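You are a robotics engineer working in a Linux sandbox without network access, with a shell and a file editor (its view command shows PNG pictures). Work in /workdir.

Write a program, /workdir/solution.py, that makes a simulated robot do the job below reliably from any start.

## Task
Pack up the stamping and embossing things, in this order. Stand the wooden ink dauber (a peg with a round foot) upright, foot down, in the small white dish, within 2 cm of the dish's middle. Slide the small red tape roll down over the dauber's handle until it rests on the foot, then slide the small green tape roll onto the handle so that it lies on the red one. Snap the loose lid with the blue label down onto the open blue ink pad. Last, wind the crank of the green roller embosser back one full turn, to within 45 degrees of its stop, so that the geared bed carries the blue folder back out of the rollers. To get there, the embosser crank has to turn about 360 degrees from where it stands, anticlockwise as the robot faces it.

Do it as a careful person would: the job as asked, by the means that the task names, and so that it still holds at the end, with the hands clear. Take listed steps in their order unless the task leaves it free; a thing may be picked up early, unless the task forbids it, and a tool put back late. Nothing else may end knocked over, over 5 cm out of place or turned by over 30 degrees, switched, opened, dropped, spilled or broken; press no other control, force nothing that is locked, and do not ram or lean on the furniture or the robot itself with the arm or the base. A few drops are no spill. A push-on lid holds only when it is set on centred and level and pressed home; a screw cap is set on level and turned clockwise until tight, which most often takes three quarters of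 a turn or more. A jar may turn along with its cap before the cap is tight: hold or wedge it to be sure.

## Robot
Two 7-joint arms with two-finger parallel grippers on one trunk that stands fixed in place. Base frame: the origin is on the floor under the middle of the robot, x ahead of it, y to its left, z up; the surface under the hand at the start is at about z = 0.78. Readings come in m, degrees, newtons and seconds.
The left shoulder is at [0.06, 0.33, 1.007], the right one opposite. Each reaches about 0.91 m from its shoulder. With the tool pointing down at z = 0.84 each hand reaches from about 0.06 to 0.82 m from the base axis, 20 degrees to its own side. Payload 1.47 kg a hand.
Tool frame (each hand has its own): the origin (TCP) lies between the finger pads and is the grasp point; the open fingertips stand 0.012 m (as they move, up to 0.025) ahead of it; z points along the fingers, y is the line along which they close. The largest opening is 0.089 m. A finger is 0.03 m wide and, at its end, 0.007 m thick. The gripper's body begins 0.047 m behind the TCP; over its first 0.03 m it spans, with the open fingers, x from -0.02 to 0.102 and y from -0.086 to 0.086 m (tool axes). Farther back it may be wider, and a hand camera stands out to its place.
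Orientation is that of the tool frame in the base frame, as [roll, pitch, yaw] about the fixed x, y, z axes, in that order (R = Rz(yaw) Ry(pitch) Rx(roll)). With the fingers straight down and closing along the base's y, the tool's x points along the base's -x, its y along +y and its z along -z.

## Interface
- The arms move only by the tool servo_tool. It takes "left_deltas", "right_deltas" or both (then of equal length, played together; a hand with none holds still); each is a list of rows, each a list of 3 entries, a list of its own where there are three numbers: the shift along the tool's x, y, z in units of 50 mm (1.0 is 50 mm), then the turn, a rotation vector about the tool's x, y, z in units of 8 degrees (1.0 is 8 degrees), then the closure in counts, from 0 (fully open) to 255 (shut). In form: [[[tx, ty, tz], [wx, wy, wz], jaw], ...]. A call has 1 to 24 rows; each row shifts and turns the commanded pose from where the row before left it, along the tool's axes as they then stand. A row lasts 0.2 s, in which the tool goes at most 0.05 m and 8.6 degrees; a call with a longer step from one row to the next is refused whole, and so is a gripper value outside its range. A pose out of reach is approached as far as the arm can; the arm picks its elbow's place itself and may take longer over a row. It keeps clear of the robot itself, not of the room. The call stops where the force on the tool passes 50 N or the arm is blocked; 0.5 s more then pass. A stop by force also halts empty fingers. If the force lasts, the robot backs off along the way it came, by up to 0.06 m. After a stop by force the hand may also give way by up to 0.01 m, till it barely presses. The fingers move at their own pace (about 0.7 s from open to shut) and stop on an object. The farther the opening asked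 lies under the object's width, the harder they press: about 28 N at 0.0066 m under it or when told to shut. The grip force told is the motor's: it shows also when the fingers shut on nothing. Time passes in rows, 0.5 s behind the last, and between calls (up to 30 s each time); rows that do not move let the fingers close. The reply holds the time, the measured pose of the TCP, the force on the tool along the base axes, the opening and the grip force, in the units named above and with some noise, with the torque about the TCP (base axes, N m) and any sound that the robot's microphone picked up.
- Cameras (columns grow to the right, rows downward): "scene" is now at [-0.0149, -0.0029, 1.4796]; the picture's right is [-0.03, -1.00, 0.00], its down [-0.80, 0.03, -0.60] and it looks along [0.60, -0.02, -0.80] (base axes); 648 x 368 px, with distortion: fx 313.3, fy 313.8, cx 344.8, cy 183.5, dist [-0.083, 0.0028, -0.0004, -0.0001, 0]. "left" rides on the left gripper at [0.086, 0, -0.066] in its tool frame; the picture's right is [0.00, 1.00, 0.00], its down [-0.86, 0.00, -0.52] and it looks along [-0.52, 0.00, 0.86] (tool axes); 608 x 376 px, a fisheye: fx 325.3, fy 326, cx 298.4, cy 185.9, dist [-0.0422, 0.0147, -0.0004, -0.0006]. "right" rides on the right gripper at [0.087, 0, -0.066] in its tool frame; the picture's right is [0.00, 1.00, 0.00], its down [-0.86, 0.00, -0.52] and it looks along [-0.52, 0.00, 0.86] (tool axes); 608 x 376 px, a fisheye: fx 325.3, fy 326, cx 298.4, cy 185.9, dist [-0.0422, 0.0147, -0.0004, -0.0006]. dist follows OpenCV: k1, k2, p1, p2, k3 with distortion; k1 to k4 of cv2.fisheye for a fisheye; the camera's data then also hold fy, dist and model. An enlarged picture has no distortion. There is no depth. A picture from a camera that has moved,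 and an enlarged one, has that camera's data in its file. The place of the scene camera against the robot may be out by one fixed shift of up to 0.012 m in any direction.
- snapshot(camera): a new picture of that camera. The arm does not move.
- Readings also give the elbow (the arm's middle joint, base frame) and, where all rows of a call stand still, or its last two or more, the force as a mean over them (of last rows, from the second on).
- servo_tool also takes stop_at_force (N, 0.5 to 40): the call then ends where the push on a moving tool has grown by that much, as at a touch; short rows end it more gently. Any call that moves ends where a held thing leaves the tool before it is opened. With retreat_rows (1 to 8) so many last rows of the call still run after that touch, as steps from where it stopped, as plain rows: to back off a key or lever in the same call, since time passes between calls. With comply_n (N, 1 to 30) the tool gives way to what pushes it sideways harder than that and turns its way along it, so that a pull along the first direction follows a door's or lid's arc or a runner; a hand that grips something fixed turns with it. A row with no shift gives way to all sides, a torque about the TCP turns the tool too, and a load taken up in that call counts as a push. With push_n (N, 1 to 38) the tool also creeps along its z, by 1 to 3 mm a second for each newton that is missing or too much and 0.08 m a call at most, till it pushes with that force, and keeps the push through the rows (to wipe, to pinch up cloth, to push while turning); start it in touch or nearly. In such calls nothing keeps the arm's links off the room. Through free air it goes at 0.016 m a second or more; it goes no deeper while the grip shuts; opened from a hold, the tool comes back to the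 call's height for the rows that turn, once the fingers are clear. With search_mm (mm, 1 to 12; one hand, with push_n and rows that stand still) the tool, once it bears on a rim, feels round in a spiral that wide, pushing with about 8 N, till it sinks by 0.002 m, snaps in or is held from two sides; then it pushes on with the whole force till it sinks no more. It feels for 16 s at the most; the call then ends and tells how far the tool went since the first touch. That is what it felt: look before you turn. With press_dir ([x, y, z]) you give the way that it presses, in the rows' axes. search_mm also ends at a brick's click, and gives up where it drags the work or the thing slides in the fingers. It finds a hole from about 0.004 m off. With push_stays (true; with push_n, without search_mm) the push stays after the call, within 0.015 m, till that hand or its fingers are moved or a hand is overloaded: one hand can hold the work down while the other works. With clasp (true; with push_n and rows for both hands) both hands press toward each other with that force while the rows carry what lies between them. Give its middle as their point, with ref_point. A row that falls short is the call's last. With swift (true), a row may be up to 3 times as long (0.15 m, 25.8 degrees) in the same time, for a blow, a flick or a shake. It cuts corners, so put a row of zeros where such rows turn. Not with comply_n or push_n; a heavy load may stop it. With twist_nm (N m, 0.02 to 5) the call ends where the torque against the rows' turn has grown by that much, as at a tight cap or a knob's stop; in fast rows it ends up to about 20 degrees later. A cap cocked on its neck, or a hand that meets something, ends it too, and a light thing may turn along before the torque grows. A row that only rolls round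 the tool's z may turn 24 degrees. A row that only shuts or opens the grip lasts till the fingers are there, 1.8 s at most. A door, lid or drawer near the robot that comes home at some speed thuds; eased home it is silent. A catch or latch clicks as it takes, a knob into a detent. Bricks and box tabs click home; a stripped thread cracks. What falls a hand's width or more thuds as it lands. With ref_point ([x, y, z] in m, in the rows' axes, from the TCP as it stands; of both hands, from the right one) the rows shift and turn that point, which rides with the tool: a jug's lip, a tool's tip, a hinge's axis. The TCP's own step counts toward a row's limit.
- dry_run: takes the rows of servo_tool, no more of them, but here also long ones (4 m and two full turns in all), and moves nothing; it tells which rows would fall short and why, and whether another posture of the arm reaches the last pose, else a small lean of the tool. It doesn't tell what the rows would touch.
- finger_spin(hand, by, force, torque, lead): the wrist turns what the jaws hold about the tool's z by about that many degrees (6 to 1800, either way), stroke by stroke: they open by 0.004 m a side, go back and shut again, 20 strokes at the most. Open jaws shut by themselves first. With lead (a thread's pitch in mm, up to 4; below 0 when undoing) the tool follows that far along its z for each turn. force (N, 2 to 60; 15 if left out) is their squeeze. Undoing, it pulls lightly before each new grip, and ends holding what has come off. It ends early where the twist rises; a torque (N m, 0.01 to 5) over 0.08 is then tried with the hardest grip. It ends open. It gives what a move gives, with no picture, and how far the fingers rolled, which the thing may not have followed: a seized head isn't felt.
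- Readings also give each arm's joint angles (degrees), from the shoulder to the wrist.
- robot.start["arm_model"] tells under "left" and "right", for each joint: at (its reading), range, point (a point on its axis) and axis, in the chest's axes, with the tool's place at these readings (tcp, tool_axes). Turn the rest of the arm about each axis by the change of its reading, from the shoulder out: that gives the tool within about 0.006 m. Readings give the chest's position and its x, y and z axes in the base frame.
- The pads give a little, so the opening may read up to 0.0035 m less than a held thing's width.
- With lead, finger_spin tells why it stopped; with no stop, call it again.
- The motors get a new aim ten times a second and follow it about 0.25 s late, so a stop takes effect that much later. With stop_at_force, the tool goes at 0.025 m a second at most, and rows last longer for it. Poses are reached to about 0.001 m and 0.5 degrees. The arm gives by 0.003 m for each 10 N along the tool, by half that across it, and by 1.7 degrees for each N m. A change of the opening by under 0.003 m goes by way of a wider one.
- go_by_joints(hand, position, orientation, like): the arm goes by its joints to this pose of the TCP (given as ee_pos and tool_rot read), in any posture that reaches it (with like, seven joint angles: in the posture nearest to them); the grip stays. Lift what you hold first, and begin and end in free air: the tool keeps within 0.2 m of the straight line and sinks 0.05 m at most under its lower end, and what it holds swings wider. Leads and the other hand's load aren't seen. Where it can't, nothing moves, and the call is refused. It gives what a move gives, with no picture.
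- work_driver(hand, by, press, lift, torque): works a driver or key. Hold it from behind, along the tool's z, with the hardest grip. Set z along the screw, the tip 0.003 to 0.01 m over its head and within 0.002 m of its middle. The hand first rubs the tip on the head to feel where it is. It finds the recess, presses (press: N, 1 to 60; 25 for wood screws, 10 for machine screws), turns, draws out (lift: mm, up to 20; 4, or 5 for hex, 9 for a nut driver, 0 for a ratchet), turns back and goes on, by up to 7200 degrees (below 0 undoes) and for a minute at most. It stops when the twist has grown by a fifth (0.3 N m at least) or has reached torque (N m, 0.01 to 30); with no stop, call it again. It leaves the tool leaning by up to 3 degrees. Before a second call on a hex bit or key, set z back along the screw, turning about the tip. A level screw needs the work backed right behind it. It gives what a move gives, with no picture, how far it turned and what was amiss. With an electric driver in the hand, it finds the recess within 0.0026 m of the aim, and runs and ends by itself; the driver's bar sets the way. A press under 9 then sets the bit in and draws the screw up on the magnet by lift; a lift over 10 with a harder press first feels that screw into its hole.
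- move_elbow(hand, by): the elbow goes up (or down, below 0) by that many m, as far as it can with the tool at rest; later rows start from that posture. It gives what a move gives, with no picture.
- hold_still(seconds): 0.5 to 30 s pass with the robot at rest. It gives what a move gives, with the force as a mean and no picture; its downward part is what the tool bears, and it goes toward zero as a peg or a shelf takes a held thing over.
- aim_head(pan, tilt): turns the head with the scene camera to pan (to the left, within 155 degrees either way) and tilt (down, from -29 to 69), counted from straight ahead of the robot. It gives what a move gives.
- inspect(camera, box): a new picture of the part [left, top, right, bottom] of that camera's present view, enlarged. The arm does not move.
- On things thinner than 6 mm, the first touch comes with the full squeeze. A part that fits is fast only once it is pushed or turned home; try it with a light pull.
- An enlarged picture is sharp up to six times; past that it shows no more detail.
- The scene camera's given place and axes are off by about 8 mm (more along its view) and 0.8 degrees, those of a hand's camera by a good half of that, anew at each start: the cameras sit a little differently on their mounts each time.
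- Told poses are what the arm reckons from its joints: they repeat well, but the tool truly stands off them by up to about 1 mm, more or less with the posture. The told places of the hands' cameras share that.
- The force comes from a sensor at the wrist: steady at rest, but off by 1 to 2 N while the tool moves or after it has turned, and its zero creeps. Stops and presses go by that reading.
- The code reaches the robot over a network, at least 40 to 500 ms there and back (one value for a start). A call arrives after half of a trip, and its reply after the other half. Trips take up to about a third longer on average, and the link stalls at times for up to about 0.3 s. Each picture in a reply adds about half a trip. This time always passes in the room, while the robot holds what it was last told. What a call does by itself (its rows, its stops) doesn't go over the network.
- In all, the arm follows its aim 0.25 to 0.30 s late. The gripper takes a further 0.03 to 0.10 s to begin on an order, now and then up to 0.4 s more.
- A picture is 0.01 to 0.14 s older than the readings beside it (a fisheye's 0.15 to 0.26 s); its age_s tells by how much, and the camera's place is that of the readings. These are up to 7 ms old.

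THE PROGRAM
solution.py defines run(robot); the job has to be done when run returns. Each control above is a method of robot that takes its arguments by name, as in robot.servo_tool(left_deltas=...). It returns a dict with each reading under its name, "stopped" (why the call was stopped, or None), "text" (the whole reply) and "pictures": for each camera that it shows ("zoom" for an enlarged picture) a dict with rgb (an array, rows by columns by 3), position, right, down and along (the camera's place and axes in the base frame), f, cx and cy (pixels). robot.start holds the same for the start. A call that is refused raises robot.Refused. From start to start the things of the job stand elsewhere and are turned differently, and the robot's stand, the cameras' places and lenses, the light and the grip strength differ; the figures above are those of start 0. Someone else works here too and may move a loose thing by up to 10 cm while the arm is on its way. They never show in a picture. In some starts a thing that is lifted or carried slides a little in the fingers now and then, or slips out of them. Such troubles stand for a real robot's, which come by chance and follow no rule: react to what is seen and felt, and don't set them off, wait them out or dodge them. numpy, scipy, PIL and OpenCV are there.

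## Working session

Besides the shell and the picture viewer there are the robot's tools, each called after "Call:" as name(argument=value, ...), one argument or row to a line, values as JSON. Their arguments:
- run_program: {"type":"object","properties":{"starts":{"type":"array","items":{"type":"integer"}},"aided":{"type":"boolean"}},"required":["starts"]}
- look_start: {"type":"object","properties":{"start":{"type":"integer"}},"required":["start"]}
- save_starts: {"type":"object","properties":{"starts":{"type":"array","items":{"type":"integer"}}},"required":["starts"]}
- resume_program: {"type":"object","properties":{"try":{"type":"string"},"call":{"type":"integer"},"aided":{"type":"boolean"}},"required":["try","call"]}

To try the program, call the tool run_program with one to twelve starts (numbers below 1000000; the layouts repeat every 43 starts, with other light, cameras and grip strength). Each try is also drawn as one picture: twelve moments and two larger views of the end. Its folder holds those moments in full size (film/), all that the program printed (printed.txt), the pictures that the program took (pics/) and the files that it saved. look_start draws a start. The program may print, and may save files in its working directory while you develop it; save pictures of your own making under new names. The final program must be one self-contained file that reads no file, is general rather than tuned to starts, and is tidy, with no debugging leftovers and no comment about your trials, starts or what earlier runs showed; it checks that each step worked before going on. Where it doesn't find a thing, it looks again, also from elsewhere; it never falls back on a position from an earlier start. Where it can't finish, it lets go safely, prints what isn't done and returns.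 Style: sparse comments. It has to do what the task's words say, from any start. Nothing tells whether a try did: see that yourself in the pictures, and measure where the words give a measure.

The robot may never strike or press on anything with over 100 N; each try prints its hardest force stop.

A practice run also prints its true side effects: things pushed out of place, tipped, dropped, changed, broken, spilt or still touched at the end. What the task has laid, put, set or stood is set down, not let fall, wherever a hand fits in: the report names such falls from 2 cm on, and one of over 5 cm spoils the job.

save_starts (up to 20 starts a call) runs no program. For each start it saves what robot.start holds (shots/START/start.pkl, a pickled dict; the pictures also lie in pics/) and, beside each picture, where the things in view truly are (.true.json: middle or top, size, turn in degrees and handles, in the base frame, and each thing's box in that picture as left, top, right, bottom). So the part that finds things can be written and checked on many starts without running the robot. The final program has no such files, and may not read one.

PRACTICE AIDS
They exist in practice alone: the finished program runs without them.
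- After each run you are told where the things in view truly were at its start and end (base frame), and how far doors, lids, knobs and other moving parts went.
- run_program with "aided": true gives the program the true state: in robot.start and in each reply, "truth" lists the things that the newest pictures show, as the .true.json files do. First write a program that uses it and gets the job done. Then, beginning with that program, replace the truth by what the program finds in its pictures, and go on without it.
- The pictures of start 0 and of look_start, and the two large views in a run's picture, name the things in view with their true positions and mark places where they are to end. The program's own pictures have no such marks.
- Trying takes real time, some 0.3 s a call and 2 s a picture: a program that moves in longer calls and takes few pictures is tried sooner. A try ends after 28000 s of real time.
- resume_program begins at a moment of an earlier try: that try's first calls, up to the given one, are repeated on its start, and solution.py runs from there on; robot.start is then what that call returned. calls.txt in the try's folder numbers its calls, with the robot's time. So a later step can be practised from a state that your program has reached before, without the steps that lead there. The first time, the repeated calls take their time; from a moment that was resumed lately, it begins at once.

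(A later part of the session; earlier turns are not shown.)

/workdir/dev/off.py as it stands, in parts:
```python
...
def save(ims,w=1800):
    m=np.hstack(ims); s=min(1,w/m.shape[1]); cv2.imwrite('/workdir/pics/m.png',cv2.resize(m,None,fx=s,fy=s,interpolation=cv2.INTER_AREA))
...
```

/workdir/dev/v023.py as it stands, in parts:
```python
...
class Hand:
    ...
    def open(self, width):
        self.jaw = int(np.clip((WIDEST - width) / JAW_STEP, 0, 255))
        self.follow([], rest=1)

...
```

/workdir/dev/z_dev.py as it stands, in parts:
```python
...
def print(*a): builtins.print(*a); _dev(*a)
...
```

Call:
run_program(
  starts=[164,1007,2013,3021,4034,5040,6046,7052,8061,9075,10083,11094],
  aided=false,
)

```text
start 164: the program ran to its end; ended at 278 s after 153 calls; force stops 0; side effects: none; picture: runs/023_start164/film.png
truly, at the start (base frame, m): ink dauber middle [0.5, -0.23, 0.816], turned -90.0 degrees; bead dish top [0.54, -0.08, 0.784], turned -90.0 degrees; washi tape roll middle [0.37, -0.12, 0.79], turned -90.0 degrees; washi tape roll middle [0.37, -0.28, 0.79], turned -90.0 degrees; ink pad middle [0.42, 0.05, 0.787], turned -90.0 degrees; embosser crank middle [0.883, 0.13, 0.835], turned to 360.2 degrees (shut 0.0, open 1080.0); filming light switch middle [0.5, 0.081, 1.257], slid to -0.0 (shut 0.0, open 0.01); sorting dish middle [0.54, -0.08, 0.794], turned -90.0 degrees; ink pad lid middle [0.42, 0.18, 0.785], turned -90.0 degrees; wax pick middle [0.637, -0.437, 0.79], turned 99.0 degrees; scrap tray middle [0.575, 0.18, 0.792], turned -90.0 degrees; card offcut middle [0.575, 0.144, 0.784], turned -95.0 degrees; card offcut middle [0.575, 0.168, 0.784], turned -91.0 degrees; card offcut middle [0.575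, 0.192, 0.784], turned -87.0 degrees; card offcut middle [0.575, 0.216, 0.784], turned -83.0 degrees
truly, at the end (base frame, m): ink dauber middle [0.54, -0.08, 0.82], turned -75.0 degrees; bead dish top [0.54, -0.08, 0.784], turned -90.0 degrees; washi tape roll middle [0.541, -0.08, 0.808], turned -95.0 degrees; washi tape roll middle [0.54, -0.081, 0.828], turned -92.0 degrees; ink pad middle [0.42, 0.05, 0.787], turned -90.0 degrees; embosser crank middle [0.883, 0.141, 0.836], turned to 15.2 degrees (shut 0.0, open 1080.0); ink pad lid middle [0.42, 0.05, 0.793], turned -90.0 degrees; card offcut middle [0.575, 0.216, 0.784], turned -83.0 degrees; card offcut middle [0.575, 0.192, 0.784], turned -87.0 degrees; scrap tray middle [0.575, 0.18, 0.792], turned -90.0 degrees; card offcut middle [0.575, 0.168, 0.784], turned -91.0 degrees; card offcut middle [0.575, 0.144, 0.784], turned -95.0 degrees; card panel middle [0.66, 0.26, 0.78], turned -93.0 degrees; wax pick middle [0.637, -0.437, 0.79], turned 99.0 degrees; sorting dish middle [0.54, -0.08, 0.794], turned -90.0 degrees; card insert middle [0.72, 0.385, 0.78], turned -90.0 degrees
truly, parts that move: embosser crank turns from 0 (shut) to 1080 (open) degrees: 360.2 at the start, 15.2 to 362.4 on the way, 15.2 at the end; filming light switch slides from 0 (shut) to 10 (open) mm: -0 at the start, -0 to -0 on the way, -0 at the end; ribbon bow turns from -9 (shut) to 60 (open) degrees: -4.5 at the start, -4.5 to -4.5 on the way, -4.5 at the end; ribbon bow turns from -4 (shut) to 60 (open) degrees: 0 at the start, 0 to 0 on the way, 0 at the end; card front turns from 0 (shut) to 172 (open) degrees: -0 at the start, -0 to -0 on the way, -0 at the end; ribbon bow turns from -9 (shut) to 60 (open) degrees: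 -4.5 at the start, -4.5 to -4.5 on the way, -4.5 at the end; embossing folder turns from 0 (shut) to 115 (open) degrees: -0 at the start, -0 to -0 on the way, -0 at the end; embosser bed slides from 0 (shut) to 194 (open) mm: 64.7 at the start, 2.7 to 65.1 on the way, 2.7 at the end
Setback: the dish is not where it was.
All steps are done.

start 1007: the program ran to its end; ended at 242 s after 139 calls; force stops 0; side effects: none; picture: runs/023_start1007/film.png
truly, at the start (base frame, m): ink dauber middle [0.55, -0.18, 0.816], turned -90.0 degrees; bead dish top [0.59, -0.03, 0.784], turned -90.0 degrees; washi tape roll middle [0.42, -0.07, 0.79], turned -90.0 degrees; washi tape roll middle [0.42, -0.23, 0.79], turned -90.0 degrees; ink pad middle [0.47, 0.1, 0.787], turned -90.0 degrees; embosser crank middle [0.933, 0.18, 0.835], turned to 360.2 degrees (shut 0.0, open 1080.0); filming light switch middle [0.55, 0.131, 1.257], slid to -0.0 (shut 0.0, open 0.01); ink pad lid middle [0.47, 0.23, 0.785], turned -90.0 degrees; sorting dish middle [0.59, -0.03, 0.794], turned -90.0 degrees; wax pick middle [0.687, -0.387, 0.79], turned 99.0 degrees
truly, at the end (base frame, m): ink dauber middle [0.59, -0.03, 0.82], turned -77.0 degrees; bead dish top [0.59, -0.03, 0.784], turned -90.0 degrees; washi tape roll middle [0.589, -0.03, 0.808], turned -123.0 degrees; washi tape roll middle [0.589, -0.03, 0.828], turned -76.0 degrees; ink pad middle [0.472, 0.1, 0.787], turned -90.0 degrees; embosser crank middle [0.933, 0.19, 0.836], turned to 14.7 degrees (shut 0.0, open 1080.0); ink pad lid middle [0.472, 0.1, 0.793], turned -90.0 degrees; card offcut middle [0.625, 0.266, 0.784], turned -83.0 degrees; card offcut middle [0.625, 0.242, 0.784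], turned -87.0 degrees; scrap tray middle [0.625, 0.23, 0.792], turned -90.0 degrees; card offcut middle [0.625, 0.218, 0.784], turned -91.0 degrees; card offcut middle [0.625, 0.194, 0.784], turned -95.0 degrees; card panel middle [0.71, 0.31, 0.78], turned -93.0 degrees; sorting dish middle [0.59, -0.03, 0.794], turned -90.0 degrees; card insert middle [0.77, 0.435, 0.78], turned -90.0 degrees
truly, parts that move: embosser crank turns from 0 (shut) to 1080 (open) degrees: 360.2 at the start, 14.7 to 362.8 on the way, 14.7 at the end; filming light switch slides from 0 (shut) to 10 (open) mm: -0 at the start, -0 to -0 on the way, -0 at the end; ribbon bow turns from -9 (shut) to 60 (open) degrees: -4.5 at the start, -4.5 to -4.5 on the way, -4.5 at the end; ribbon bow turns from -4 (shut) to 60 (open) degrees: 0 at the start, 0 to 0 on the way, 0 at the end; card front turns from 0 (shut) to 172 (open) degrees: -0 at the start, -0 to -0 on the way, -0 at the end; embossing folder turns from 0 (shut) to 115 (open) degrees: -0 at the start, -0 to -0 on the way, -0 at the end; embosser bed slides from 0 (shut) to 194 (open) mm: 64.7 at the start, 2.6 to 65.2 on the way, 2.6 at the end; punch lever turns from 0 (shut) to 16 (open) degrees: -0 at the start, -0 to -0 on the way, -0 at the end
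All steps are done.

start 2013: the program ran to its end; ended at 235 s after 137 calls; force stops 0; side effects: none; picture: runs/023_start2013/film.png
truly, at the start (base frame, m): ink dauber middle [0.5, -0.23, 0.816], turned -90.0 degrees; bead dish top [0.54, -0.08, 0.784], turned -90.0 degrees; washi tape roll middle [0.37, -0.12, 0.79], turned -90.0 degrees; washi tape roll middle [0.37, -0.28, 0.79], turned -90.0 degrees; ink pad middle [0.42, 0.05, 0.787], turned -90.0 degrees; embosser crank middle [0.883, 0.13, 0.835], turned to 360.2 degrees (shut 0.0, open 1080.0); filming light switch middle [0.5, 0.081, 1.257], slid to -0.0 (shut 0.0, open 0.01); ink pad lid middle [0.42, 0.18, 0.785], turned -90.0 degrees; scrap tray middle [0.575, 0.18, 0.792], turned -90.0 degrees; card offcut middle [0.575, 0.144, 0.784], turned -95.0 degrees; card offcut middle [0.575, 0.168, 0.784], turned -91.0 degrees; card offcut middle [0.575, 0.192, 0.784], turned -87.0 degrees; card offcut middle [0.575, 0.216, 0.784], turned -83.0 degrees; sorting dish middle [0.54, -0.08, 0.794], turned -90.0 degrees
truly, at the end (base frame, m): ink dauber middle [0.542, -0.084, 0.82], turned -73.0 degrees; bead dish top [0.539, -0.081, 0.784], turned -90.0 degrees; washi tape roll middle [0.542, -0.084, 0.808], turned -6.0 degrees; washi tape roll middle [0.541, -0.084, 0.828], turned -72.0 degrees; ink pad middle [0.421, 0.05, 0.787], turned -90.0 degrees; embosser crank middle [0.883, 0.139, 0.836], turned to 13.2 degrees (shut 0.0, open 1080.0); ink pad lid middle [0.421, 0.05, 0.793], turned -90.0 degrees; card offcut middle [0.575, 0.216, 0.784], turned -83.0 degrees; card offcut middle [0.575, 0.192, 0.784], turned -87.0 degrees; scrap tray middle [0.575, 0.18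, 0.792], turned -90.0 degrees; card offcut middle [0.575, 0.168, 0.784], turned -91.0 degrees; card offcut middle [0.575, 0.144, 0.784], turned -95.0 degrees; card panel middle [0.66, 0.26, 0.78], turned -93.0 degrees; wax pick middle [0.637, -0.437, 0.79], turned 99.0 degrees; sorting dish middle [0.539, -0.081, 0.794], turned -90.0 degrees; card insert middle [0.72, 0.385, 0.78], turned -90.0 degrees
truly, parts that move: embosser crank turns from 0 (shut) to 1080 (open) degrees: 360.2 at the start, 13.2 to 361 on the way, 13.2 at the end; filming light switch slides from 0 (shut) to 10 (open) mm: -0 at the start, -0 to -0 on the way, -0 at the end; ribbon bow turns from -9 (shut) to 60 (open) degrees: -4.5 at the start, -4.5 to -4.5 on the way, -4.5 at the end; ribbon bow turns from -4 (shut) to 60 (open) degrees: 0 at the start, 0 to 0 on the way, 0 at the end; card front turns from 0 (shut) to 172 (open) degrees: -0 at the start, -0 to -0 on the way, -0 at the end; embossing folder turns from 0 (shut) to 115 (open) degrees: -0 at the start, -0 to -0 on the way, -0 at the end; embosser bed slides from 0 (shut) to 194 (open) mm: 64.7 at the start, 2.4 to 64.8 on the way, 2.4 at the end; punch lever turns from 0 (shut) to 16 (open) degrees: -0 at the start, -0 to -0 on the way, -0 at the end
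All steps are done.

start 3021: the program ran to its end; ended at 235 s after 133 calls; force stops 0; side effects: none; picture: runs/023_start3021/film.png
truly, at the start (base frame, m): ink dauber middle [0.5, -0.23, 0.816], turned -90.0 degrees; bead dish top [0.54, -0.08, 0.784], turned -90.0 degrees; washi tape roll middle [0.37, -0.12, 0.79], turned -90.0 degrees; washi tape roll middle [0.37, -0.28, 0.79], turned -90.0 degrees; ink pad middle [0.42, 0.05, 0.787], turned -90.0 degrees; embosser crank middle [0.883, 0.13, 0.835], turned to 360.2 degrees (shut 0.0, open 1080.0); ink pad lid middle [0.42, 0.18, 0.785], turned -90.0 degrees; card offcut middle [0.575, 0.144, 0.784], turned -95.0 degrees; card offcut middle [0.575, 0.168, 0.784], turned -91.0 degrees; scrap tray middle [0.575, 0.18, 0.792], turned -90.0 degrees; sorting dish middle [0.54, -0.08, 0.794], turned -90.0 degrees; card offcut middle [0.575, 0.192, 0.784], turned -87.0 degrees; card offcut middle [0.575, 0.216, 0.784], turned -83.0 degrees
truly, at the end (base frame, m): ink dauber middle [0.54, -0.08, 0.82], turned -75.0 degrees; bead dish top [0.54, -0.08, 0.784], turned -90.0 degrees; washi tape roll middle [0.54, -0.081, 0.808], turned -66.0 degrees; washi tape roll middle [0.539, -0.081, 0.828], turned -72.0 degrees; ink pad middle [0.42, 0.05, 0.787], turned -90.0 degrees; embosser crank middle [0.883, 0.138, 0.835], turned to 11.1 degrees (shut 0.0, open 1080.0); ink pad lid middle [0.42, 0.05, 0.793], turned -90.0 degrees; card offcut middle [0.575, 0.216, 0.784], turned -83.0 degrees; card offcut middle [0.575, 0.192, 0.784], turned -87.0 degrees; scrap tray middle [0.575, 0.18, 0.792], turned -90.0 degrees; card offcut middle [0.575, 0.168, 0.784], turned -91.0 degrees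; card offcut middle [0.575, 0.144, 0.784], turned -95.0 degrees; card panel middle [0.66, 0.26, 0.78], turned -93.0 degrees; wax pick middle [0.637, -0.437, 0.79], turned 99.0 degrees; sorting dish middle [0.54, -0.08, 0.794], turned -90.0 degrees; card insert middle [0.72, 0.385, 0.78], turned -90.0 degrees
truly, parts that move: embosser crank turns from 0 (shut) to 1080 (open) degrees: 360.2 at the start, 11.1 to 360.2 on the way, 11.1 at the end; ribbon bow turns from -9 (shut) to 60 (open) degrees: -4.5 at the start, -4.5 to -4.5 on the way, -4.5 at the end; ribbon bow turns from -4 (shut) to 60 (open) degrees: 0 at the start, 0 to 0 on the way, 0 at the end; card front turns from 0 (shut) to 172 (open) degrees: -0 at the start, -0 to -0 on the way, -0 at the end; punch lever turns from 0 (shut) to 16 (open) degrees: -0 at the start, -0 to -0 on the way, -0 at the end; embossing folder turns from 0 (shut) to 115 (open) degrees: -0 at the start, -0 to -0 on the way, -0 at the end; embosser bed slides from 0 (shut) to 194 (open) mm: 64.7 at the start, 2 to 64.7 on the way, 2 at the end
All steps are done.

start 4034: the program ran to its end; ended at 215 s after 133 calls; force stops 0; side effects: none; picture: runs/023_start4034/film.png
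truly, at the start (base frame, m): ink dauber middle [0.5, -0.23, 0.816], turned -90.0 degrees; bead dish top [0.54, -0.08, 0.784], turned -90.0 degrees; washi tape roll middle [0.37, -0.12, 0.79], turned -90.0 degrees; washi tape roll middle [0.37, -0.28, 0.79], turned -90.0 degrees; ink pad middle [0.42, 0.05, 0.787], turned -90.0 degrees; embosser crank middle [0.883, 0.13, 0.835], turned to 360.2 degrees (shut 0.0, open 1080.0); filming light switch middle [0.5, 0.081, 1.257], slid to -0.0 (shut 0.0, open 0.01); ink pad lid middle [0.42, 0.18, 0.785], turned -90.0 degrees; sorting dish middle [0.54, -0.08, 0.794], turned -90.0 degrees; card offcut middle [0.575, 0.144, 0.784], turned -95.0 degrees; scrap tray middle [0.575, 0.18, 0.792], turned -90.0 degrees; card offcut middle [0.575, 0.168, 0.784], turned -91.0 degrees; card offcut middle [0.575, 0.192, 0.784], turned -87.0 degrees; card offcut middle [0.575, 0.216, 0.784], turned -83.0 degrees; wax pick middle [0.637, -0.437, 0.79], turned 99.0 degrees
truly, at the end (base frame, m): ink dauber middle [0.54, -0.08, 0.82], turned -75.0 degrees; bead dish top [0.54, -0.08, 0.784], turned -90.0 degrees; washi tape roll middle [0.54, -0.08, 0.808], turned -93.0 degrees; washi tape roll middle [0.539, -0.08, 0.828], turned -72.0 degrees; ink pad middle [0.42, 0.05, 0.787], turned -90.0 degrees; embosser crank middle [0.883, 0.139, 0.836], turned to 12.7 degrees (shut 0.0, open 1080.0); ink pad lid middle [0.42, 0.05, 0.793], turned -90.0 degrees; card offcut middle [0.575, 0.216, 0.784], turned -83.0 degrees; card offcut middle [0.575, 0.192, 0.784], turned -87.0 degrees; scrap tray middle [0.575, 0.18, 0.792], turned -90.0 degrees; card offcut middle [0.575, 0.168, 0.784], turned -91.0 degrees; card offcut middle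 [0.575, 0.144, 0.784], turned -95.0 degrees; card panel middle [0.66, 0.26, 0.78], turned -93.0 degrees; wax pick middle [0.637, -0.437, 0.79], turned 99.0 degrees; sorting dish middle [0.54, -0.08, 0.794], turned -90.0 degrees; card insert middle [0.72, 0.385, 0.78], turned -90.0 degrees
truly, parts that move: embosser crank turns from 0 (shut) to 1080 (open) degrees: 360.2 at the start, 12.7 to 361.9 on the way, 12.7 at the end; filming light switch slides from 0 (shut) to 10 (open) mm: -0 at the start, -0 to -0 on the way, -0 at the end; ribbon bow turns from -9 (shut) to 60 (open) degrees: -4.5 at the start, -4.5 to -4.5 on the way, -4.5 at the end; ribbon bow turns from -4 (shut) to 60 (open) degrees: 0 at the start, 0 to 0 on the way, 0 at the end; card front turns from 0 (shut) to 172 (open) degrees: -0 at the start, -0 to -0 on the way, -0 at the end; embossing folder turns from 0 (shut) to 115 (open) degrees: -0 at the start, -0 to -0 on the way, -0 at the end; embosser bed slides from 0 (shut) to 194 (open) mm: 64.7 at the start, 2.3 to 65 on the way, 2.3 at the end; punch lever turns from 0 (shut) to 16 (open) degrees: -0 at the start, -0 to -0 on the way, -0 at the end
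All steps are done.

start 5040: the program ran to its end; ended at 248 s after 141 calls; force stops 0; side effects: none; picture: runs/023_start5040/film.png
truly, at the start (base frame, m): ink dauber middle [0.55, -0.18, 0.816], turned -90.0 degrees; bead dish top [0.59, -0.03, 0.784], turned -90.0 degrees; washi tape roll middle [0.42, -0.07, 0.79], turned -90.0 degrees; washi tape roll middle [0.42, -0.23, 0.79], turned -90.0 degrees; ink pad middle [0.47, 0.1, 0.787], turned -90.0 degrees; embosser crank middle [0.933, 0.18, 0.835], turned to 360.2 degrees (shut 0.0, open 1080.0); ink pad lid middle [0.47, 0.23, 0.785], turned -90.0 degrees; sorting dish middle [0.59, -0.03, 0.794], turned -90.0 degrees
truly, at the end (base frame, m): ink dauber middle [0.588, -0.031, 0.82], turned -77.0 degrees; bead dish top [0.59, -0.03, 0.784], turned -90.0 degrees; washi tape roll middle [0.589, -0.031, 0.808], turned -96.0 degrees; washi tape roll middle [0.587, -0.031, 0.828], turned -76.0 degrees; ink pad middle [0.47, 0.1, 0.787], turned -90.0 degrees; embosser crank middle [0.933, 0.191, 0.836], turned to 14.8 degrees (shut 0.0, open 1080.0); ink pad lid middle [0.47, 0.1, 0.793], turned -90.0 degrees; card offcut middle [0.625, 0.266, 0.784], turned -83.0 degrees; card offcut middle [0.625, 0.242, 0.784], turned -87.0 degrees; scrap tray middle [0.625, 0.23, 0.792], turned -90.0 degrees; card offcut middle [0.625, 0.218, 0.784], turned -91.0 degrees; card offcut middle [0.625, 0.194, 0.784], turned -95.0 degrees; card panel middle [0.71, 0.31, 0.78], turned -93.0 degrees; sorting dish middle [0.59, -0.03, 0.794], turned -90.0 degrees; card insert middle [0.77, 0.435, 0.78], turned -90.0 degrees; wax pick middle [0.687, -0.387, 0.79], turned 99.0 degrees
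truly, parts that move: embosser crank turns from 0 (shut) to 1080 (open) degrees: 360.2 at the start, 14.8 to 361.9 on the way, 14.8 at the end; ribbon bow turns from -9 (shut) to 60 (open) degrees: -4.5 at the start, -4.5 to -4.5 on the way, -4.5 at the end; ribbon bow turns from -4 (shut) to 60 (open) degrees: 0 at the start, 0 to 0 on the way, 0 at the end; card front turns from 0 (shut) to 172 (open) degrees: -0 at the start, -0 to -0 on the way, -0 at the end; embossing folder turns from 0 (shut) to 115 (open) degrees: -0 at the start, -0 to -0 on the way, -0 at the end; embosser bed slides from 0 (shut) to 194 (open) mm: 64.7 at the start, 2.7 to 65 on the way, 2.7 at the end; punch lever turns from 0 (shut) to 16 (open) degrees: -0 at the start, -0 to -0 on the way, -0 at the end
All steps are done.

start 6046: the program ran to its end; ended at 246 s after 141 calls; force stops 0; side effects: none; picture: runs/023_start6046/film.png
truly, at the start (base frame, m): ink dauber middle [0.55, -0.08, 0.816], turned -90.0 degrees; bead dish top [0.59, 0.07, 0.784], turned -90.0 degrees; washi tape roll middle [0.42, 0.03, 0.79], turned -90.0 degrees; washi tape roll middle [0.42, -0.13, 0.79], turned -90.0 degrees; ink pad middle [0.47, 0.2, 0.787], turned -90.0 degrees; embosser crank middle [0.933, 0.28, 0.835], turned to 360.2 degrees (shut 0.0, open 1080.0); filming light switch middle [0.55, 0.231, 1.257], slid to -0.0 (shut 0.0, open 0.01); ink pad lid middle [0.47, 0.33, 0.785], turned -90.0 degrees; sorting dish middle [0.59, 0.07, 0.794], turned -90.0 degrees
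truly, at the end (base frame, m): ink dauber middle [0.591, 0.07, 0.82], turned -80.0 degrees; bead dish top [0.59, 0.07, 0.784], turned -90.0 degrees; washi tape roll middle [0.59, 0.07, 0.808], turned -83.0 degrees; washi tape roll middle [0.591, 0.07, 0.828], turned -82.0 degrees; ink pad middle [0.47, 0.2, 0.787], turned -90.0 degrees; embosser crank middle [0.933, 0.29, 0.836], turned to 14.4 degrees (shut 0.0, open 1080.0); ink pad lid middle [0.47, 0.2, 0.793], turned -89.0 degrees; scrap tray middle [0.625, 0.33, 0.792], turned -90.0 degrees; card offcut middle [0.625, 0.318, 0.784], turned -91.0 degrees; card offcut middle [0.625, 0.294, 0.784], turned -95.0 degrees; card offcut middle [0.625, 0.342, 0.784], turned -87.0 degrees; card offcut middle [0.625, 0.366, 0.784], turned -83.0 degrees; sorting dish middle [0.59, 0.07, 0.794], turned -90.0 degrees; card panel middle [0.71, 0.41, 0.78], turned -93.0 degrees; filming light switch middle [0.55, 0.231, 1.257], slid to -0.0 (shut 0.0, open 0.01)
truly, parts that move: embosser crank turns from 0 (shut) to 1080 (open) degrees: 360.2 at the start, 14.4 to 360.3 on the way, 14.4 at the end; filming light switch slides from 0 (shut) to 10 (open) mm: -0 at the start, -0 to -0 on the way, -0 at the end; ribbon bow turns from -9 (shut) to 60 (open) degrees: -4.5 at the start, -4.5 to -4.5 on the way, -4.5 at the end; ribbon bow turns from -4 (shut) to 60 (open) degrees: 0 at the start, 0 to 0 on the way, 0 at the end; card front turns from 0 (shut) to 172 (open) degrees: -0 at the start, -0 to -0 on the way, -0 at the end; punch lever turns from 0 (shut) to 16 (open) degrees: -0 at the start, -0 to -0 on the way, -0 at the end; embossing folder turns from 0 (shut) to 115 (open) degrees: -0 at the start, -0 to -0 on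 the way, -0 at the end; embosser bed slides from 0 (shut) to 194 (open) mm: 64.7 at the start, 2.6 to 64.7 on the way, 2.6 at the end
All steps are done.

start 7052: the program ran to its end; ended at 216 s after 137 calls; force stops 0; side effects: none; picture: runs/023_start7052/film.png
truly, at the start (base frame, m): ink dauber middle [0.5, -0.23, 0.816], turned -90.0 degrees; bead dish top [0.54, -0.08, 0.784], turned -90.0 degrees; washi tape roll middle [0.37, -0.12, 0.79], turned -90.0 degrees; washi tape roll middle [0.37, -0.28, 0.79], turned -90.0 degrees; ink pad middle [0.42, 0.05, 0.787], turned -90.0 degrees; embosser crank middle [0.883, 0.13, 0.835], turned to 360.2 degrees (shut 0.0, open 1080.0); filming light switch middle [0.5, 0.081, 1.257], slid to -0.0 (shut 0.0, open 0.01); ink pad lid middle [0.42, 0.18, 0.785], turned -90.0 degrees; card offcut middle [0.575, 0.144, 0.784], turned -95.0 degrees; scrap tray middle [0.575, 0.18, 0.792], turned -90.0 degrees; card offcut middle [0.575, 0.168, 0.784], turned -91.0 degrees; card offcut middle [0.575, 0.192, 0.784], turned -87.0 degrees; card offcut middle [0.575, 0.216, 0.784], turned -83.0 degrees; sorting dish middle [0.54, -0.08, 0.794], turned -90.0 degrees; card panel middle [0.66, 0.26, 0.78], turned -93.0 degrees
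truly, at the end (base frame, m): ink dauber middle [0.54, -0.081, 0.82], turned -75.0 degrees; bead dish top [0.54, -0.08, 0.784], turned -90.0 degrees; washi tape roll middle [0.541, -0.082, 0.808], turned -36.0 degrees; washi tape roll middle [0.54, -0.082, 0.828], turned -117.0 degrees; ink pad middle [0.42, 0.049, 0.787], turned -90.0 degrees; embosser crank middle [0.883, 0.139, 0.836], turned to 12.3 degrees (shut 0.0, open 1080.0); ink pad lid middle [0.42, 0.049, 0.793], turned -90.0 degrees; card offcut middle [0.575, 0.216, 0.784], turned -83.0 degrees; card offcut middle [0.575, 0.192, 0.784], turned -87.0 degrees; scrap tray middle [0.575, 0.18, 0.792], turned -90.0 degrees; card offcut middle [0.575, 0.168, 0.784], turned -91.0 degrees; card offcut middle [0.575, 0.144, 0.784], turned -95.0 degrees; card panel middle [0.66, 0.26, 0.78], turned -93.0 degrees; wax pick middle [0.637, -0.437, 0.79], turned 99.0 degrees; sorting dish middle [0.54, -0.08, 0.794], turned -90.0 degrees; card insert middle [0.72, 0.385, 0.78], turned -90.0 degrees
truly, parts that move: embosser crank turns from 0 (shut) to 1080 (open) degrees: 360.2 at the start, 12.3 to 362.3 on the way, 12.3 at the end; filming light switch slides from 0 (shut) to 10 (open) mm: -0 at the start, -0 to -0 on the way, -0 at the end; ribbon bow turns from -9 (shut) to 60 (open) degrees: -4.5 at the start, -4.5 to -4.5 on the way, -4.5 at the end; ribbon bow turns from -4 (shut) to 60 (open) degrees: 0 at the start, 0 to 0 on the way, 0 at the end; card front turns from 0 (shut) to 172 (open) degrees: -0 at the start, -0 to -0 on the way, -0 at the end; embossing folder turns from 0 (shut) to 115 (open) degrees: -0 at the start, -0 to -0 on the way, -0 at the end; embosser bed slides from 0 (shut)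 to 194 (open) mm: 64.7 at the start, 2.2 to 65.1 on the way, 2.2 at the end; punch lever turns from 0 (shut) to 16 (open) degrees: -0 at the start, -0 to -0 on the way, -0 at the end
All steps are done.

start 8061: the program ran to its end; ended at 215 s after 135 calls; force stops 0; side effects: none; picture: runs/023_start8061/film.png
truly, at the start (base frame, m): ink dauber middle [0.55, -0.18, 0.816], turned -90.0 degrees; bead dish top [0.59, -0.03, 0.784], turned -90.0 degrees; washi tape roll middle [0.42, -0.07, 0.79], turned -90.0 degrees; washi tape roll middle [0.42, -0.23, 0.79], turned -90.0 degrees; ink pad middle [0.47, 0.1, 0.787], turned -90.0 degrees; embosser crank middle [0.933, 0.18, 0.835], turned to 360.2 degrees (shut 0.0, open 1080.0); filming light switch middle [0.55, 0.131, 1.257], slid to -0.0 (shut 0.0, open 0.01); ink pad lid middle [0.47, 0.23, 0.785], turned -90.0 degrees; sorting dish middle [0.59, -0.03, 0.794], turned -90.0 degrees; card offcut middle [0.625, 0.194, 0.784], turned -95.0 degrees; scrap tray middle [0.625, 0.23, 0.792], turned -90.0 degrees; card offcut middle [0.625, 0.218, 0.784], turned -91.0 degrees; card offcut middle [0.625, 0.242, 0.784], turned -87.0 degrees; card offcut middle [0.625, 0.266, 0.784], turned -83.0 degrees
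truly, at the end (base frame, m): ink dauber middle [0.59, -0.03, 0.82], turned -77.0 degrees; bead dish top [0.59, -0.03, 0.784], turned -90.0 degrees; washi tape roll middle [0.59, -0.031, 0.808], turned -92.0 degrees; washi tape roll middle [0.591, -0.031, 0.828], turned -76.0 degrees; ink pad middle [0.471, 0.1, 0.787], turned -90.0 degrees; embosser crank middle [0.933, 0.191, 0.836], turned to 16.0 degrees (shut 0.0, open 1080.0); ink pad lid middle [0.471, 0.1, 0.793], turned -90.0 degrees; card offcut middle [0.625, 0.266, 0.784], turned -83.0 degrees; card offcut middle [0.625, 0.242, 0.784], turned -87.0 degrees; scrap tray middle [0.625, 0.23, 0.792], turned -90.0 degrees; card offcut middle [0.625, 0.218, 0.784], turned -91.0 degrees; card offcut middle [0.625, 0.194, 0.784], turned -95.0 degrees; card panel middle [0.71, 0.31, 0.78], turned -93.0 degrees; sorting dish middle [0.59, -0.03, 0.794], turned -90.0 degrees; card insert middle [0.77, 0.435, 0.78], turned -90.0 degrees; wax pick middle [0.687, -0.387, 0.79], turned 99.0 degrees
truly, parts that move: embosser crank turns from 0 (shut) to 1080 (open) degrees: 360.2 at the start, 16 to 363.5 on the way, 16 at the end; filming light switch slides from 0 (shut) to 10 (open) mm: -0 at the start, -0 to -0 on the way, -0 at the end; ribbon bow turns from -9 (shut) to 60 (open) degrees: -4.5 at the start, -4.5 to -4.5 on the way, -4.5 at the end; ribbon bow turns from -4 (shut) to 60 (open) degrees: 0 at the start, 0 to 0 on the way, 0 at the end; card front turns from 0 (shut) to 172 (open) degrees: -0 at the start, -0 to -0 on the way, -0 at the end; embossing folder turns from 0 (shut) to 115 (open) degrees: -0 at the start, -0 to -0 on the way, -0 at the end; embosser bed slides from 0 (shut) to 194 (open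) mm: 64.7 at the start, 2.9 to 65.3 on the way, 2.9 at the end; punch lever turns from 0 (shut) to 16 (open) degrees: -0 at the start, -0 to -0 on the way, -0 at the end
All steps are done.

start 9075: the program ran to its end; ended at 232 s after 133 calls; force stops 0; side effects: none; picture: runs/023_start9075/film.png
truly, at the start (base frame, m): ink dauber middle [0.5, -0.18, 0.816], turned -90.0 degrees; bead dish top [0.54, -0.03, 0.784], turned -90.0 degrees; washi tape roll middle [0.37, -0.07, 0.79], turned -90.0 degrees; washi tape roll middle [0.37, -0.23, 0.79], turned -90.0 degrees; ink pad middle [0.42, 0.1, 0.787], turned -90.0 degrees; embosser crank middle [0.883, 0.18, 0.835], turned to 360.2 degrees (shut 0.0, open 1080.0); filming light switch middle [0.5, 0.131, 1.257], slid to -0.0 (shut 0.0, open 0.01); ink pad lid middle [0.42, 0.23, 0.785], turned -90.0 degrees; card offcut middle [0.575, 0.194, 0.784], turned -95.0 degrees; scrap tray middle [0.575, 0.23, 0.792], turned -90.0 degrees; card offcut middle [0.575, 0.218, 0.784], turned -91.0 degrees; card offcut middle [0.575, 0.242, 0.784], turned -87.0 degrees; card offcut middle [0.575, 0.266, 0.784], turned -83.0 degrees; sorting dish middle [0.54, -0.03, 0.794], turned -90.0 degrees
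truly, at the end (base frame, m): ink dauber middle [0.539, -0.03, 0.82], turned -77.0 degrees; bead dish top [0.54, -0.03, 0.784], turned -90.0 degrees; washi tape roll middle [0.539, -0.03, 0.808], turned -55.0 degrees; washi tape roll middle [0.539, -0.031, 0.828], turned -76.0 degrees; ink pad middle [0.421, 0.1, 0.787], turned -90.0 degrees; embosser crank middle [0.883, 0.186, 0.835], turned to 9.0 degrees (shut 0.0, open 1080.0); ink pad lid middle [0.421, 0.1, 0.793], turned -90.0 degrees; card offcut middle [0.575, 0.266, 0.784], turned -83.0 degrees; card offcut middle [0.575, 0.242, 0.784], turned -87.0 degrees; scrap tray middle [0.575, 0.23, 0.792], turned -90.0 degrees; card offcut middle [0.575, 0.218, 0.784], turned -91.0 degrees; card offcut middle [0.575, 0.194, 0.784], turned -95.0 degrees; card panel middle [0.66, 0.31, 0.78], turned -93.0 degrees; sorting dish middle [0.54, -0.03, 0.794], turned -90.0 degrees; card insert middle [0.72, 0.435, 0.78], turned -90.0 degrees; wax pick middle [0.637, -0.387, 0.79], turned 99.0 degrees
truly, parts that move: embosser crank turns from 0 (shut) to 1080 (open) degrees: 360.2 at the start, 9 to 360.2 on the way, 9 at the end; filming light switch slides from 0 (shut) to 10 (open) mm: -0 at the start, -0 to -0 on the way, -0 at the end; ribbon bow turns from -9 (shut) to 60 (open) degrees: -4.5 at the start, -4.5 to -4.5 on the way, -4.5 at the end; ribbon bow turns from -4 (shut) to 60 (open) degrees: 0 at the start, 0 to 0 on the way, 0 at the end; card front turns from 0 (shut) to 172 (open) degrees: -0 at the start, -0 to -0 on the way, -0 at the end; embossing folder turns from 0 (shut) to 115 (open) degrees: -0 at the start, -0 to -0 on the way, -0 at the end; embosser bed slides from 0 (shut) to 194 (open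) mm: 64.7 at the start, 1.6 to 64.7 on the way, 1.6 at the end; punch lever turns from 0 (shut) to 16 (open) degrees: -0 at the start, -0 to -0 on the way, -0 at the end
All steps are done.

start 10083: the program ran to its end; ended at 330 s after 170 calls; force stops 0; side effects: none; picture: runs/023_start10083/film.png
truly, at the start (base frame, m): ink dauber middle [0.5, -0.28, 0.816], turned -90.0 degrees; bead dish top [0.54, -0.13, 0.784], turned -90.0 degrees; washi tape roll middle [0.37, -0.17, 0.79], turned -90.0 degrees; washi tape roll middle [0.37, -0.33, 0.79], turned -90.0 degrees; ink pad middle [0.42, 0.0, 0.787], turned -90.0 degrees; embosser crank middle [0.883, 0.08, 0.835], turned to 360.2 degrees (shut 0.0, open 1080.0); filming light switch middle [0.5, 0.031, 1.257], slid to -0.0 (shut 0.0, open 0.01); ink pad lid middle [0.42, 0.13, 0.785], turned -90.0 degrees; scrap tray middle [0.575, 0.13, 0.792], turned -90.0 degrees; card offcut middle [0.575, 0.094, 0.784], turned -95.0 degrees; card offcut middle [0.575, 0.118, 0.784], turned -91.0 degrees; card offcut middle [0.575, 0.142, 0.784], turned -87.0 degrees; sorting dish middle [0.54, -0.13, 0.794], turned -90.0 degrees; card offcut middle [0.575, 0.166, 0.784], turned -83.0 degrees; card panel middle [0.66, 0.21, 0.78], turned -93.0 degrees
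truly, at the end (base frame, m): ink dauber middle [0.539, -0.131, 0.82], turned -58.0 degrees; bead dish top [0.54, -0.13, 0.784], turned -90.0 degrees; washi tape roll middle [0.54, -0.131, 0.808], turned -142.0 degrees; washi tape roll middle [0.539, -0.132, 0.828], turned -68.0 degrees; ink pad middle [0.422, 0.0, 0.787], turned -90.0 degrees; embosser crank middle [0.883, 0.088, 0.835], turned to 11.5 degrees (shut 0.0, open 1080.0); card offcut middle [0.575, 0.166, 0.784], turned -83.0 degrees; card offcut middle [0.575, 0.142, 0.784], turned -87.0 degrees; ink pad lid middle [0.422, 0.0, 0.793], turned -89.0 degrees; scrap tray middle [0.575, 0.13, 0.792], turned -90.0 degrees; card offcut middle [0.575, 0.118, 0.784], turned -91.0 degrees; card offcut middle [0.575, 0.094, 0.784], turned -95.0 degrees; card panel middle [0.66, 0.21, 0.78], turned -93.0 degrees; wax pick middle [0.637, -0.487, 0.79], turned 99.0 degrees; card insert middle [0.72, 0.335, 0.78], turned -90.0 degrees; card panel middle [0.76, 0.21, 0.78], turned -86.0 degrees
truly, parts that move: embosser crank turns from 0 (shut) to 1080 (open) degrees: 360.2 at the start, 11.5 to 361.1 on the way, 11.5 at the end; filming light switch slides from 0 (shut) to 10 (open) mm: -0 at the start, -0 to -0 on the way, -0 at the end; ribbon bow turns from -9 (shut) to 60 (open) degrees: -4.5 at the start, -4.5 to -4.5 on the way, -4.5 at the end; ribbon bow turns from -4 (shut) to 60 (open) degrees: 0 at the start, 0 to 0 on the way, 0 at the end; card front turns from 0 (shut) to 172 (open) degrees: -0 at the start, -0 to -0 on the way, -0 at the end; punch lever turns from 0 (shut) to 16 (open) degrees: -0 at the start, -0 to -0 on the way, -0 at the end; embossing folder turns from 0 (shut) to 115 (open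) degrees: -0 at the start, -0 to -0 on the way, -0 at the end; embosser bed slides from 0 (shut) to 194 (open) mm: 64.7 at the start, 2.1 to 64.9 on the way, 2.1 at the end
Setback: the dauber has moved.
Setback: stopped in row 9 (right hand): the held thing left the tool; the commanded pose is now the measured one.
All steps are done.

start 11094: the program ran to its end; ended at 249 s after 135 calls; force stops 0; side effects: none; picture: runs/023_start11094/film.png
truly, at the start (base frame, m): ink dauber middle [0.5, -0.23, 0.816], turned -90.0 degrees; bead dish top [0.54, -0.08, 0.784], turned -90.0 degrees; washi tape roll middle [0.37, -0.12, 0.79], turned -90.0 degrees; washi tape roll middle [0.37, -0.28, 0.79], turned -90.0 degrees; ink pad middle [0.42, 0.05, 0.787], turned -90.0 degrees; embosser crank middle [0.883, 0.13, 0.835], turned to 360.2 degrees (shut 0.0, open 1080.0); filming light switch middle [0.5, 0.081, 1.257], slid to -0.0 (shut 0.0, open 0.01); ink pad lid middle [0.42, 0.18, 0.785], turned -90.0 degrees; scrap tray middle [0.575, 0.18, 0.792], turned -90.0 degrees; card offcut middle [0.575, 0.144, 0.784], turned -95.0 degrees; card offcut middle [0.575, 0.168, 0.784], turned -91.0 degrees; card offcut middle [0.575, 0.192, 0.784], turned -87.0 degrees; card offcut middle [0.575, 0.216, 0.784], turned -83.0 degrees; sorting dish middle [0.54, -0.08, 0.794], turned -90.0 degrees
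truly, at the end (base frame, m): ink dauber middle [0.54, -0.081, 0.82], turned -75.0 degrees; bead dish top [0.54, -0.08, 0.784], turned -90.0 degrees; washi tape roll middle [0.54, -0.081, 0.808], turned -35.0 degrees; washi tape roll middle [0.54, -0.081, 0.828], turned -86.0 degrees; ink pad middle [0.42, 0.05, 0.787], turned -90.0 degrees; embosser crank middle [0.883, 0.139, 0.836], turned to 12.3 degrees (shut 0.0, open 1080.0); ink pad lid middle [0.42, 0.05, 0.793], turned -89.0 degrees; card offcut middle [0.575, 0.216, 0.784], turned -83.0 degrees; card offcut middle [0.575, 0.192, 0.784], turned -87.0 degrees; scrap tray middle [0.575, 0.18, 0.792], turned -90.0 degrees; card offcut middle [0.575, 0.168, 0.784], turned -91.0 degrees; card offcut middle [0.575, 0.144, 0.784], turned -95.0 degrees; card panel middle [0.66, 0.26, 0.78], turned -93.0 degrees; wax pick middle [0.637, -0.437, 0.79], turned 99.0 degrees; sorting dish middle [0.54, -0.08, 0.794], turned -90.0 degrees; card insert middle [0.72, 0.385, 0.78], turned -90.0 degrees
truly, parts that move: embosser crank turns from 0 (shut) to 1080 (open) degrees: 360.2 at the start, 12.3 to 360.3 on the way, 12.3 at the end; filming light switch slides from 0 (shut) to 10 (open) mm: -0 at the start, -0 to -0 on the way, -0 at the end; ribbon bow turns from -9 (shut) to 60 (open) degrees: -4.5 at the start, -4.5 to -4.5 on the way, -4.5 at the end; ribbon bow turns from -4 (shut) to 60 (open) degrees: 0 at the start, 0 to 0 on the way, 0 at the end; card front turns from 0 (shut) to 172 (open) degrees: -0 at the start, -0 to -0 on the way, -0 at the end; embossing folder turns from 0 (shut) to 115 (open) degrees: -0 at the start, -0 to -0 on the way, -0 at the end; embosser bed slides from 0 (shut) to 194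 (open) mm: 64.7 at the start, 2.2 to 64.7 on the way, 2.2 at the end; punch lever turns from 0 (shut) to 16 (open) degrees: -0 at the start, -0 to -0 on the way, -0 at the end
All steps are done.
```

```bash
cd /workdir && cmp solution.py dev/v023.py && echo same && wc -l solution.py && python3 -c "import ast;ast.parse(open('solution.py').read());print('ok')" && grep -nE "truth|open\(|pickle|imwrite" solution.py; ls runs/023_start10083; cat runs/023_start10083/printed.txt; sed -n 1,60p runs/023_start10083/calls.txt | cut -c1-220
```

```text
same
1000 solution.py
ok
516:    def open(self, width):
525:        self.open(0)
700:        hand.open(opening)
775:        hand.open(hand.load.width + 0.012)
841:        hand.open(opening)
878:            hand.open(hand.reading("grip_width") + 0.012)
939:        hand.open(0.05)
944:            hand.open(0)
947:            hand.open(hand.reading("grip_width") - CRANK_SQUEEZE)
950:            hand.open(0.05)
calls.txt
film
film.png
pics
printed.txt
solution.py
Setback: the dauber has moved.
Setback: stopped in row 9 (right hand): the held thing left the tool; the commanded pose is now the measured one.
All steps are done.
1 2.6 s servo_tool
2 5.7 s go_by_joints
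3 7.2 s servo_tool
4 10.6 s servo_tool
5 13.9 s go_by_joints
6 15.4 s servo_tool
7 17.0 s aim_head
8 17.4 s inspect
9 21.8 s aim_head
10 22.2 s inspect
11 26.1 s aim_head
12 26.7 s inspect
13 30.5 s servo_tool
14 33.8 s servo_tool
15 34.4 s inspect
16 36.5 s servo_tool
17 36.9 s inspect
18 40.6 s servo_tool
19 41.0 s inspect
20 44.6 s servo_tool
21 45.0 s inspect
22 48.6 s servo_tool
23 49.0 s inspect
24 51.0 s servo_tool
25 54.1 s servo_tool
26 54.6 s inspect
27 56.8 s servo_tool
28 57.2 s inspect
29 59.3 s servo_tool
30 62.1 s servo_tool
31 62.6 s inspect
32 66.0 s servo_tool
33 69.3 s servo_tool
34 70.7 s servo_tool
35 71.1 s inspect
36 73.0 s servo_tool
37 74.9 s servo_tool
38 76.0 s servo_tool
39 78.1 s servo_tool
40 78.5 s inspect
41 80.7 s servo_tool
42 84.3 s servo_tool
43 85.6 s servo_tool
44 86.1 s inspect
45 88.2 s servo_tool
46 91.5 s servo_tool
47 92.1 s inspect
48 92.9 s inspect
49 95.2 s servo_tool
50 98.8 s servo_tool
51 100.1 s servo_tool
52 101.9 s servo_tool
53 103.3 s servo_tool
54 104.8 s servo_tool
55 105.3 s inspect
56 106.3 s inspect
57 108.4 s servo_tool
58 111.4 s servo_tool
59 111.9 s inspect
60 114.1 s servo_tool
```

View /workdir/runs/023_start10083/film.png

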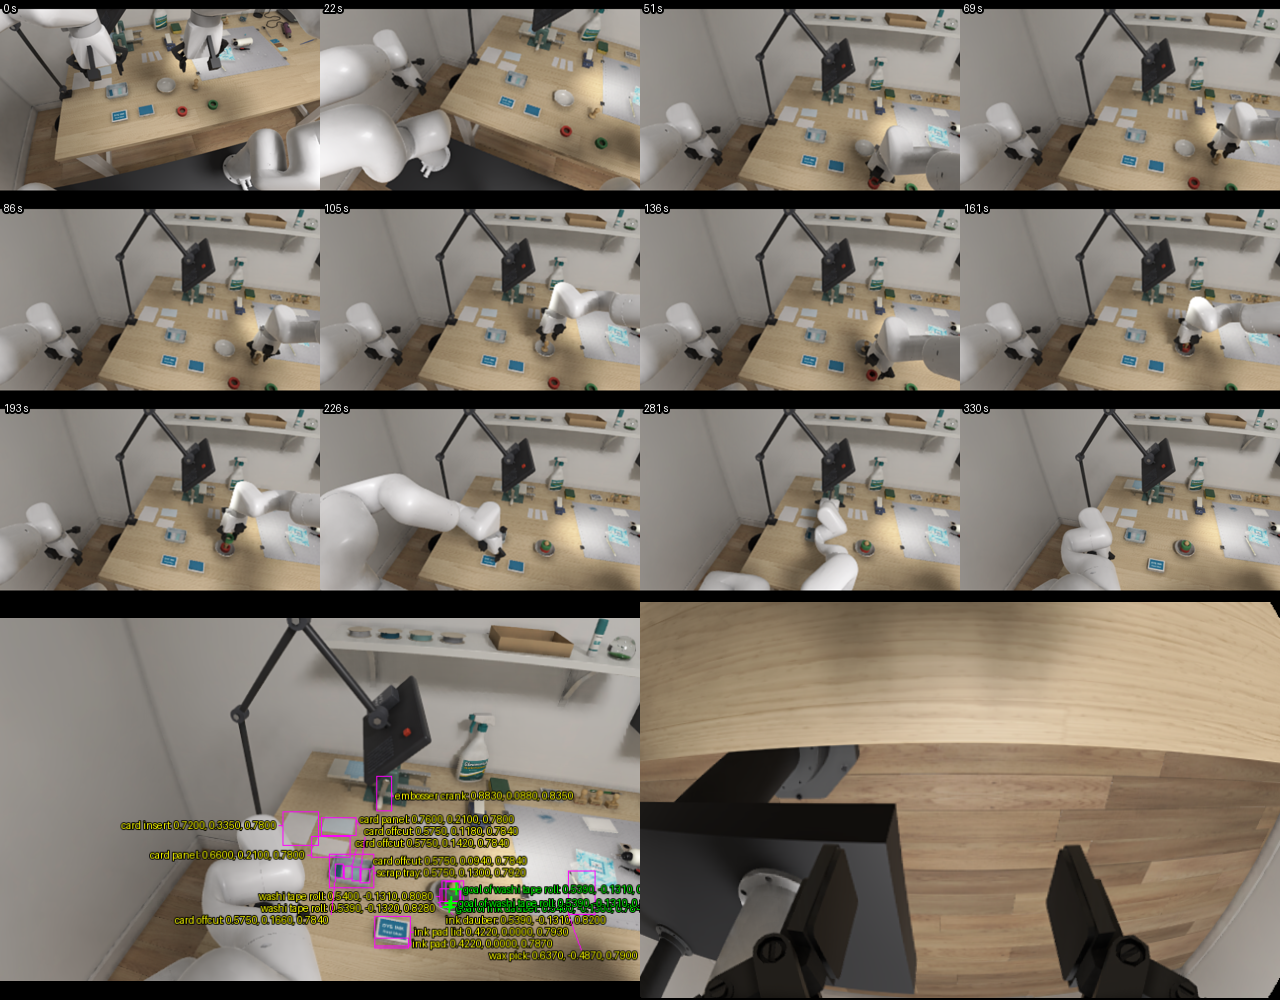

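```bash
cd /workdir/runs/023_start10083 && ls pics | grep png | tr '\n' ' '; sed -n 60,125p calls.txt | tr '\n' ';'; python3 - <<'E'
from PIL import Image, ImageDraw
import glob,os
fs=sorted(f for f in glob.glob('pics/*.png'))
fs=[f for f in fs if 'zoom' in f][8:28]
W,H=320,200
im=Image.new('RGB',(W*5,H*4))
for i,f in enumerate(fs):
    t=Image.open(f).convert('RGB'); t.thumbnail((W,H))
    ImageDraw.Draw(t).text((3,3),os.path.basename(f),fill=(255,0,255))
    im.paste(t,((i%5)*W,(i//5)*H))
im.save('/tmp/sheet10083.png')
E
```

```text
000_left.png 000_right.png 000_scene.png 010_zoom.png 013_zoom.png 015_zoom.png 019_zoom.png 022_zoom.png 024_zoom.png 027_zoom.png 029_zoom.png 033_zoom.png 036_zoom.png 040_zoom.png 045_zoom.png 051_zoom.png 056_zoom.png 061_zoom.png 062_zoom.png 071_zoom.png 072_zoom.png 076_zoom.png 081_zoom.png 089_zoom.png 090_zoom.png 093_zoom.png 098_zoom.png 101_zoom.png 103_zoom.png 111_zoom.png 115_zoom.png 117_zoom.png 122_zoom.png 125_zoom.png 126_zoom.png 135_zoom.png 141_zoom.png 143_zoom.png 145_zoom.png 148_zoom.png 151_zoom.png 153_zoom.png 157_zoom.png 161_zoom.png 165_zoom.png 166_zoom.png 175_zoom.png 180_zoom.png 183_zoom.png 200_zoom.png 60 114.1 s servo_tool;61 117.1 s servo_tool;62 118.5 s servo_tool;63 118.9 s inspect;64 121.4 s servo_tool;65 124.3 s servo_tool;66 125.5 s servo_tool;67 126.8 s servo_tool;68 128.6 s servo_tool;69 130.2 s servo_tool;70 130.6 s inspect;71 131.3 s inspect;72 136.0 s servo_tool;73 136.5 s inspect;74 141.9 s servo_tool;75 145.0 s servo_tool;76 146.3 s servo_tool;77 146.7 s inspect;78 149.1 s servo_tool;79 152.6 s servo_tool;80 153.0 s inspect;81 153.8 s inspect;82 156.1 s servo_tool;83 161.4 s servo_tool;84 162.8 s servo_tool;85 164.7 s servo_tool;86 166.2 s servo_tool;87 167.8 s servo_tool;88 168.3 s inspect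;89 170.0 s servo_tool;90 173.2 s servo_tool;91 173.6 s inspect;92 175.8 s servo_tool;93 176.3 s inspect;94 178.3 s servo_tool;95 181.4 s servo_tool;96 182.8 s servo_tool;97 183.3 s inspect;98 185.8 s servo_tool;99 189.0 s servo_tool;100 189.5 s inspect;101 190.3 s inspect;102 192.6 s servo_tool;103 196.7 s servo_tool;104 198.1 s servo_tool;105 199.8 s servo_tool;106 201.2 s servo_tool;107 202.8 s servo_tool;108 203.2 s inspect;109 205.1 s servo_tool;110 208.9 s servo_tool;111 210.4 s servo_tool;112 214.3 s servo_tool;113 214.7 s inspect;114 220.6 s servo_tool;115 221.1 s inspect;116 225.2 s servo_tool;117 225.6 s inspect;118 229.2 s servo_tool;119 229.6 s inspect;120 231.1 s servo_tool;121 233.2 s servo_tool;122 233.6 s inspect;123 236.1 s servo_tool;124 236.5 s inspect;125 238.1 s servo_tool;
```

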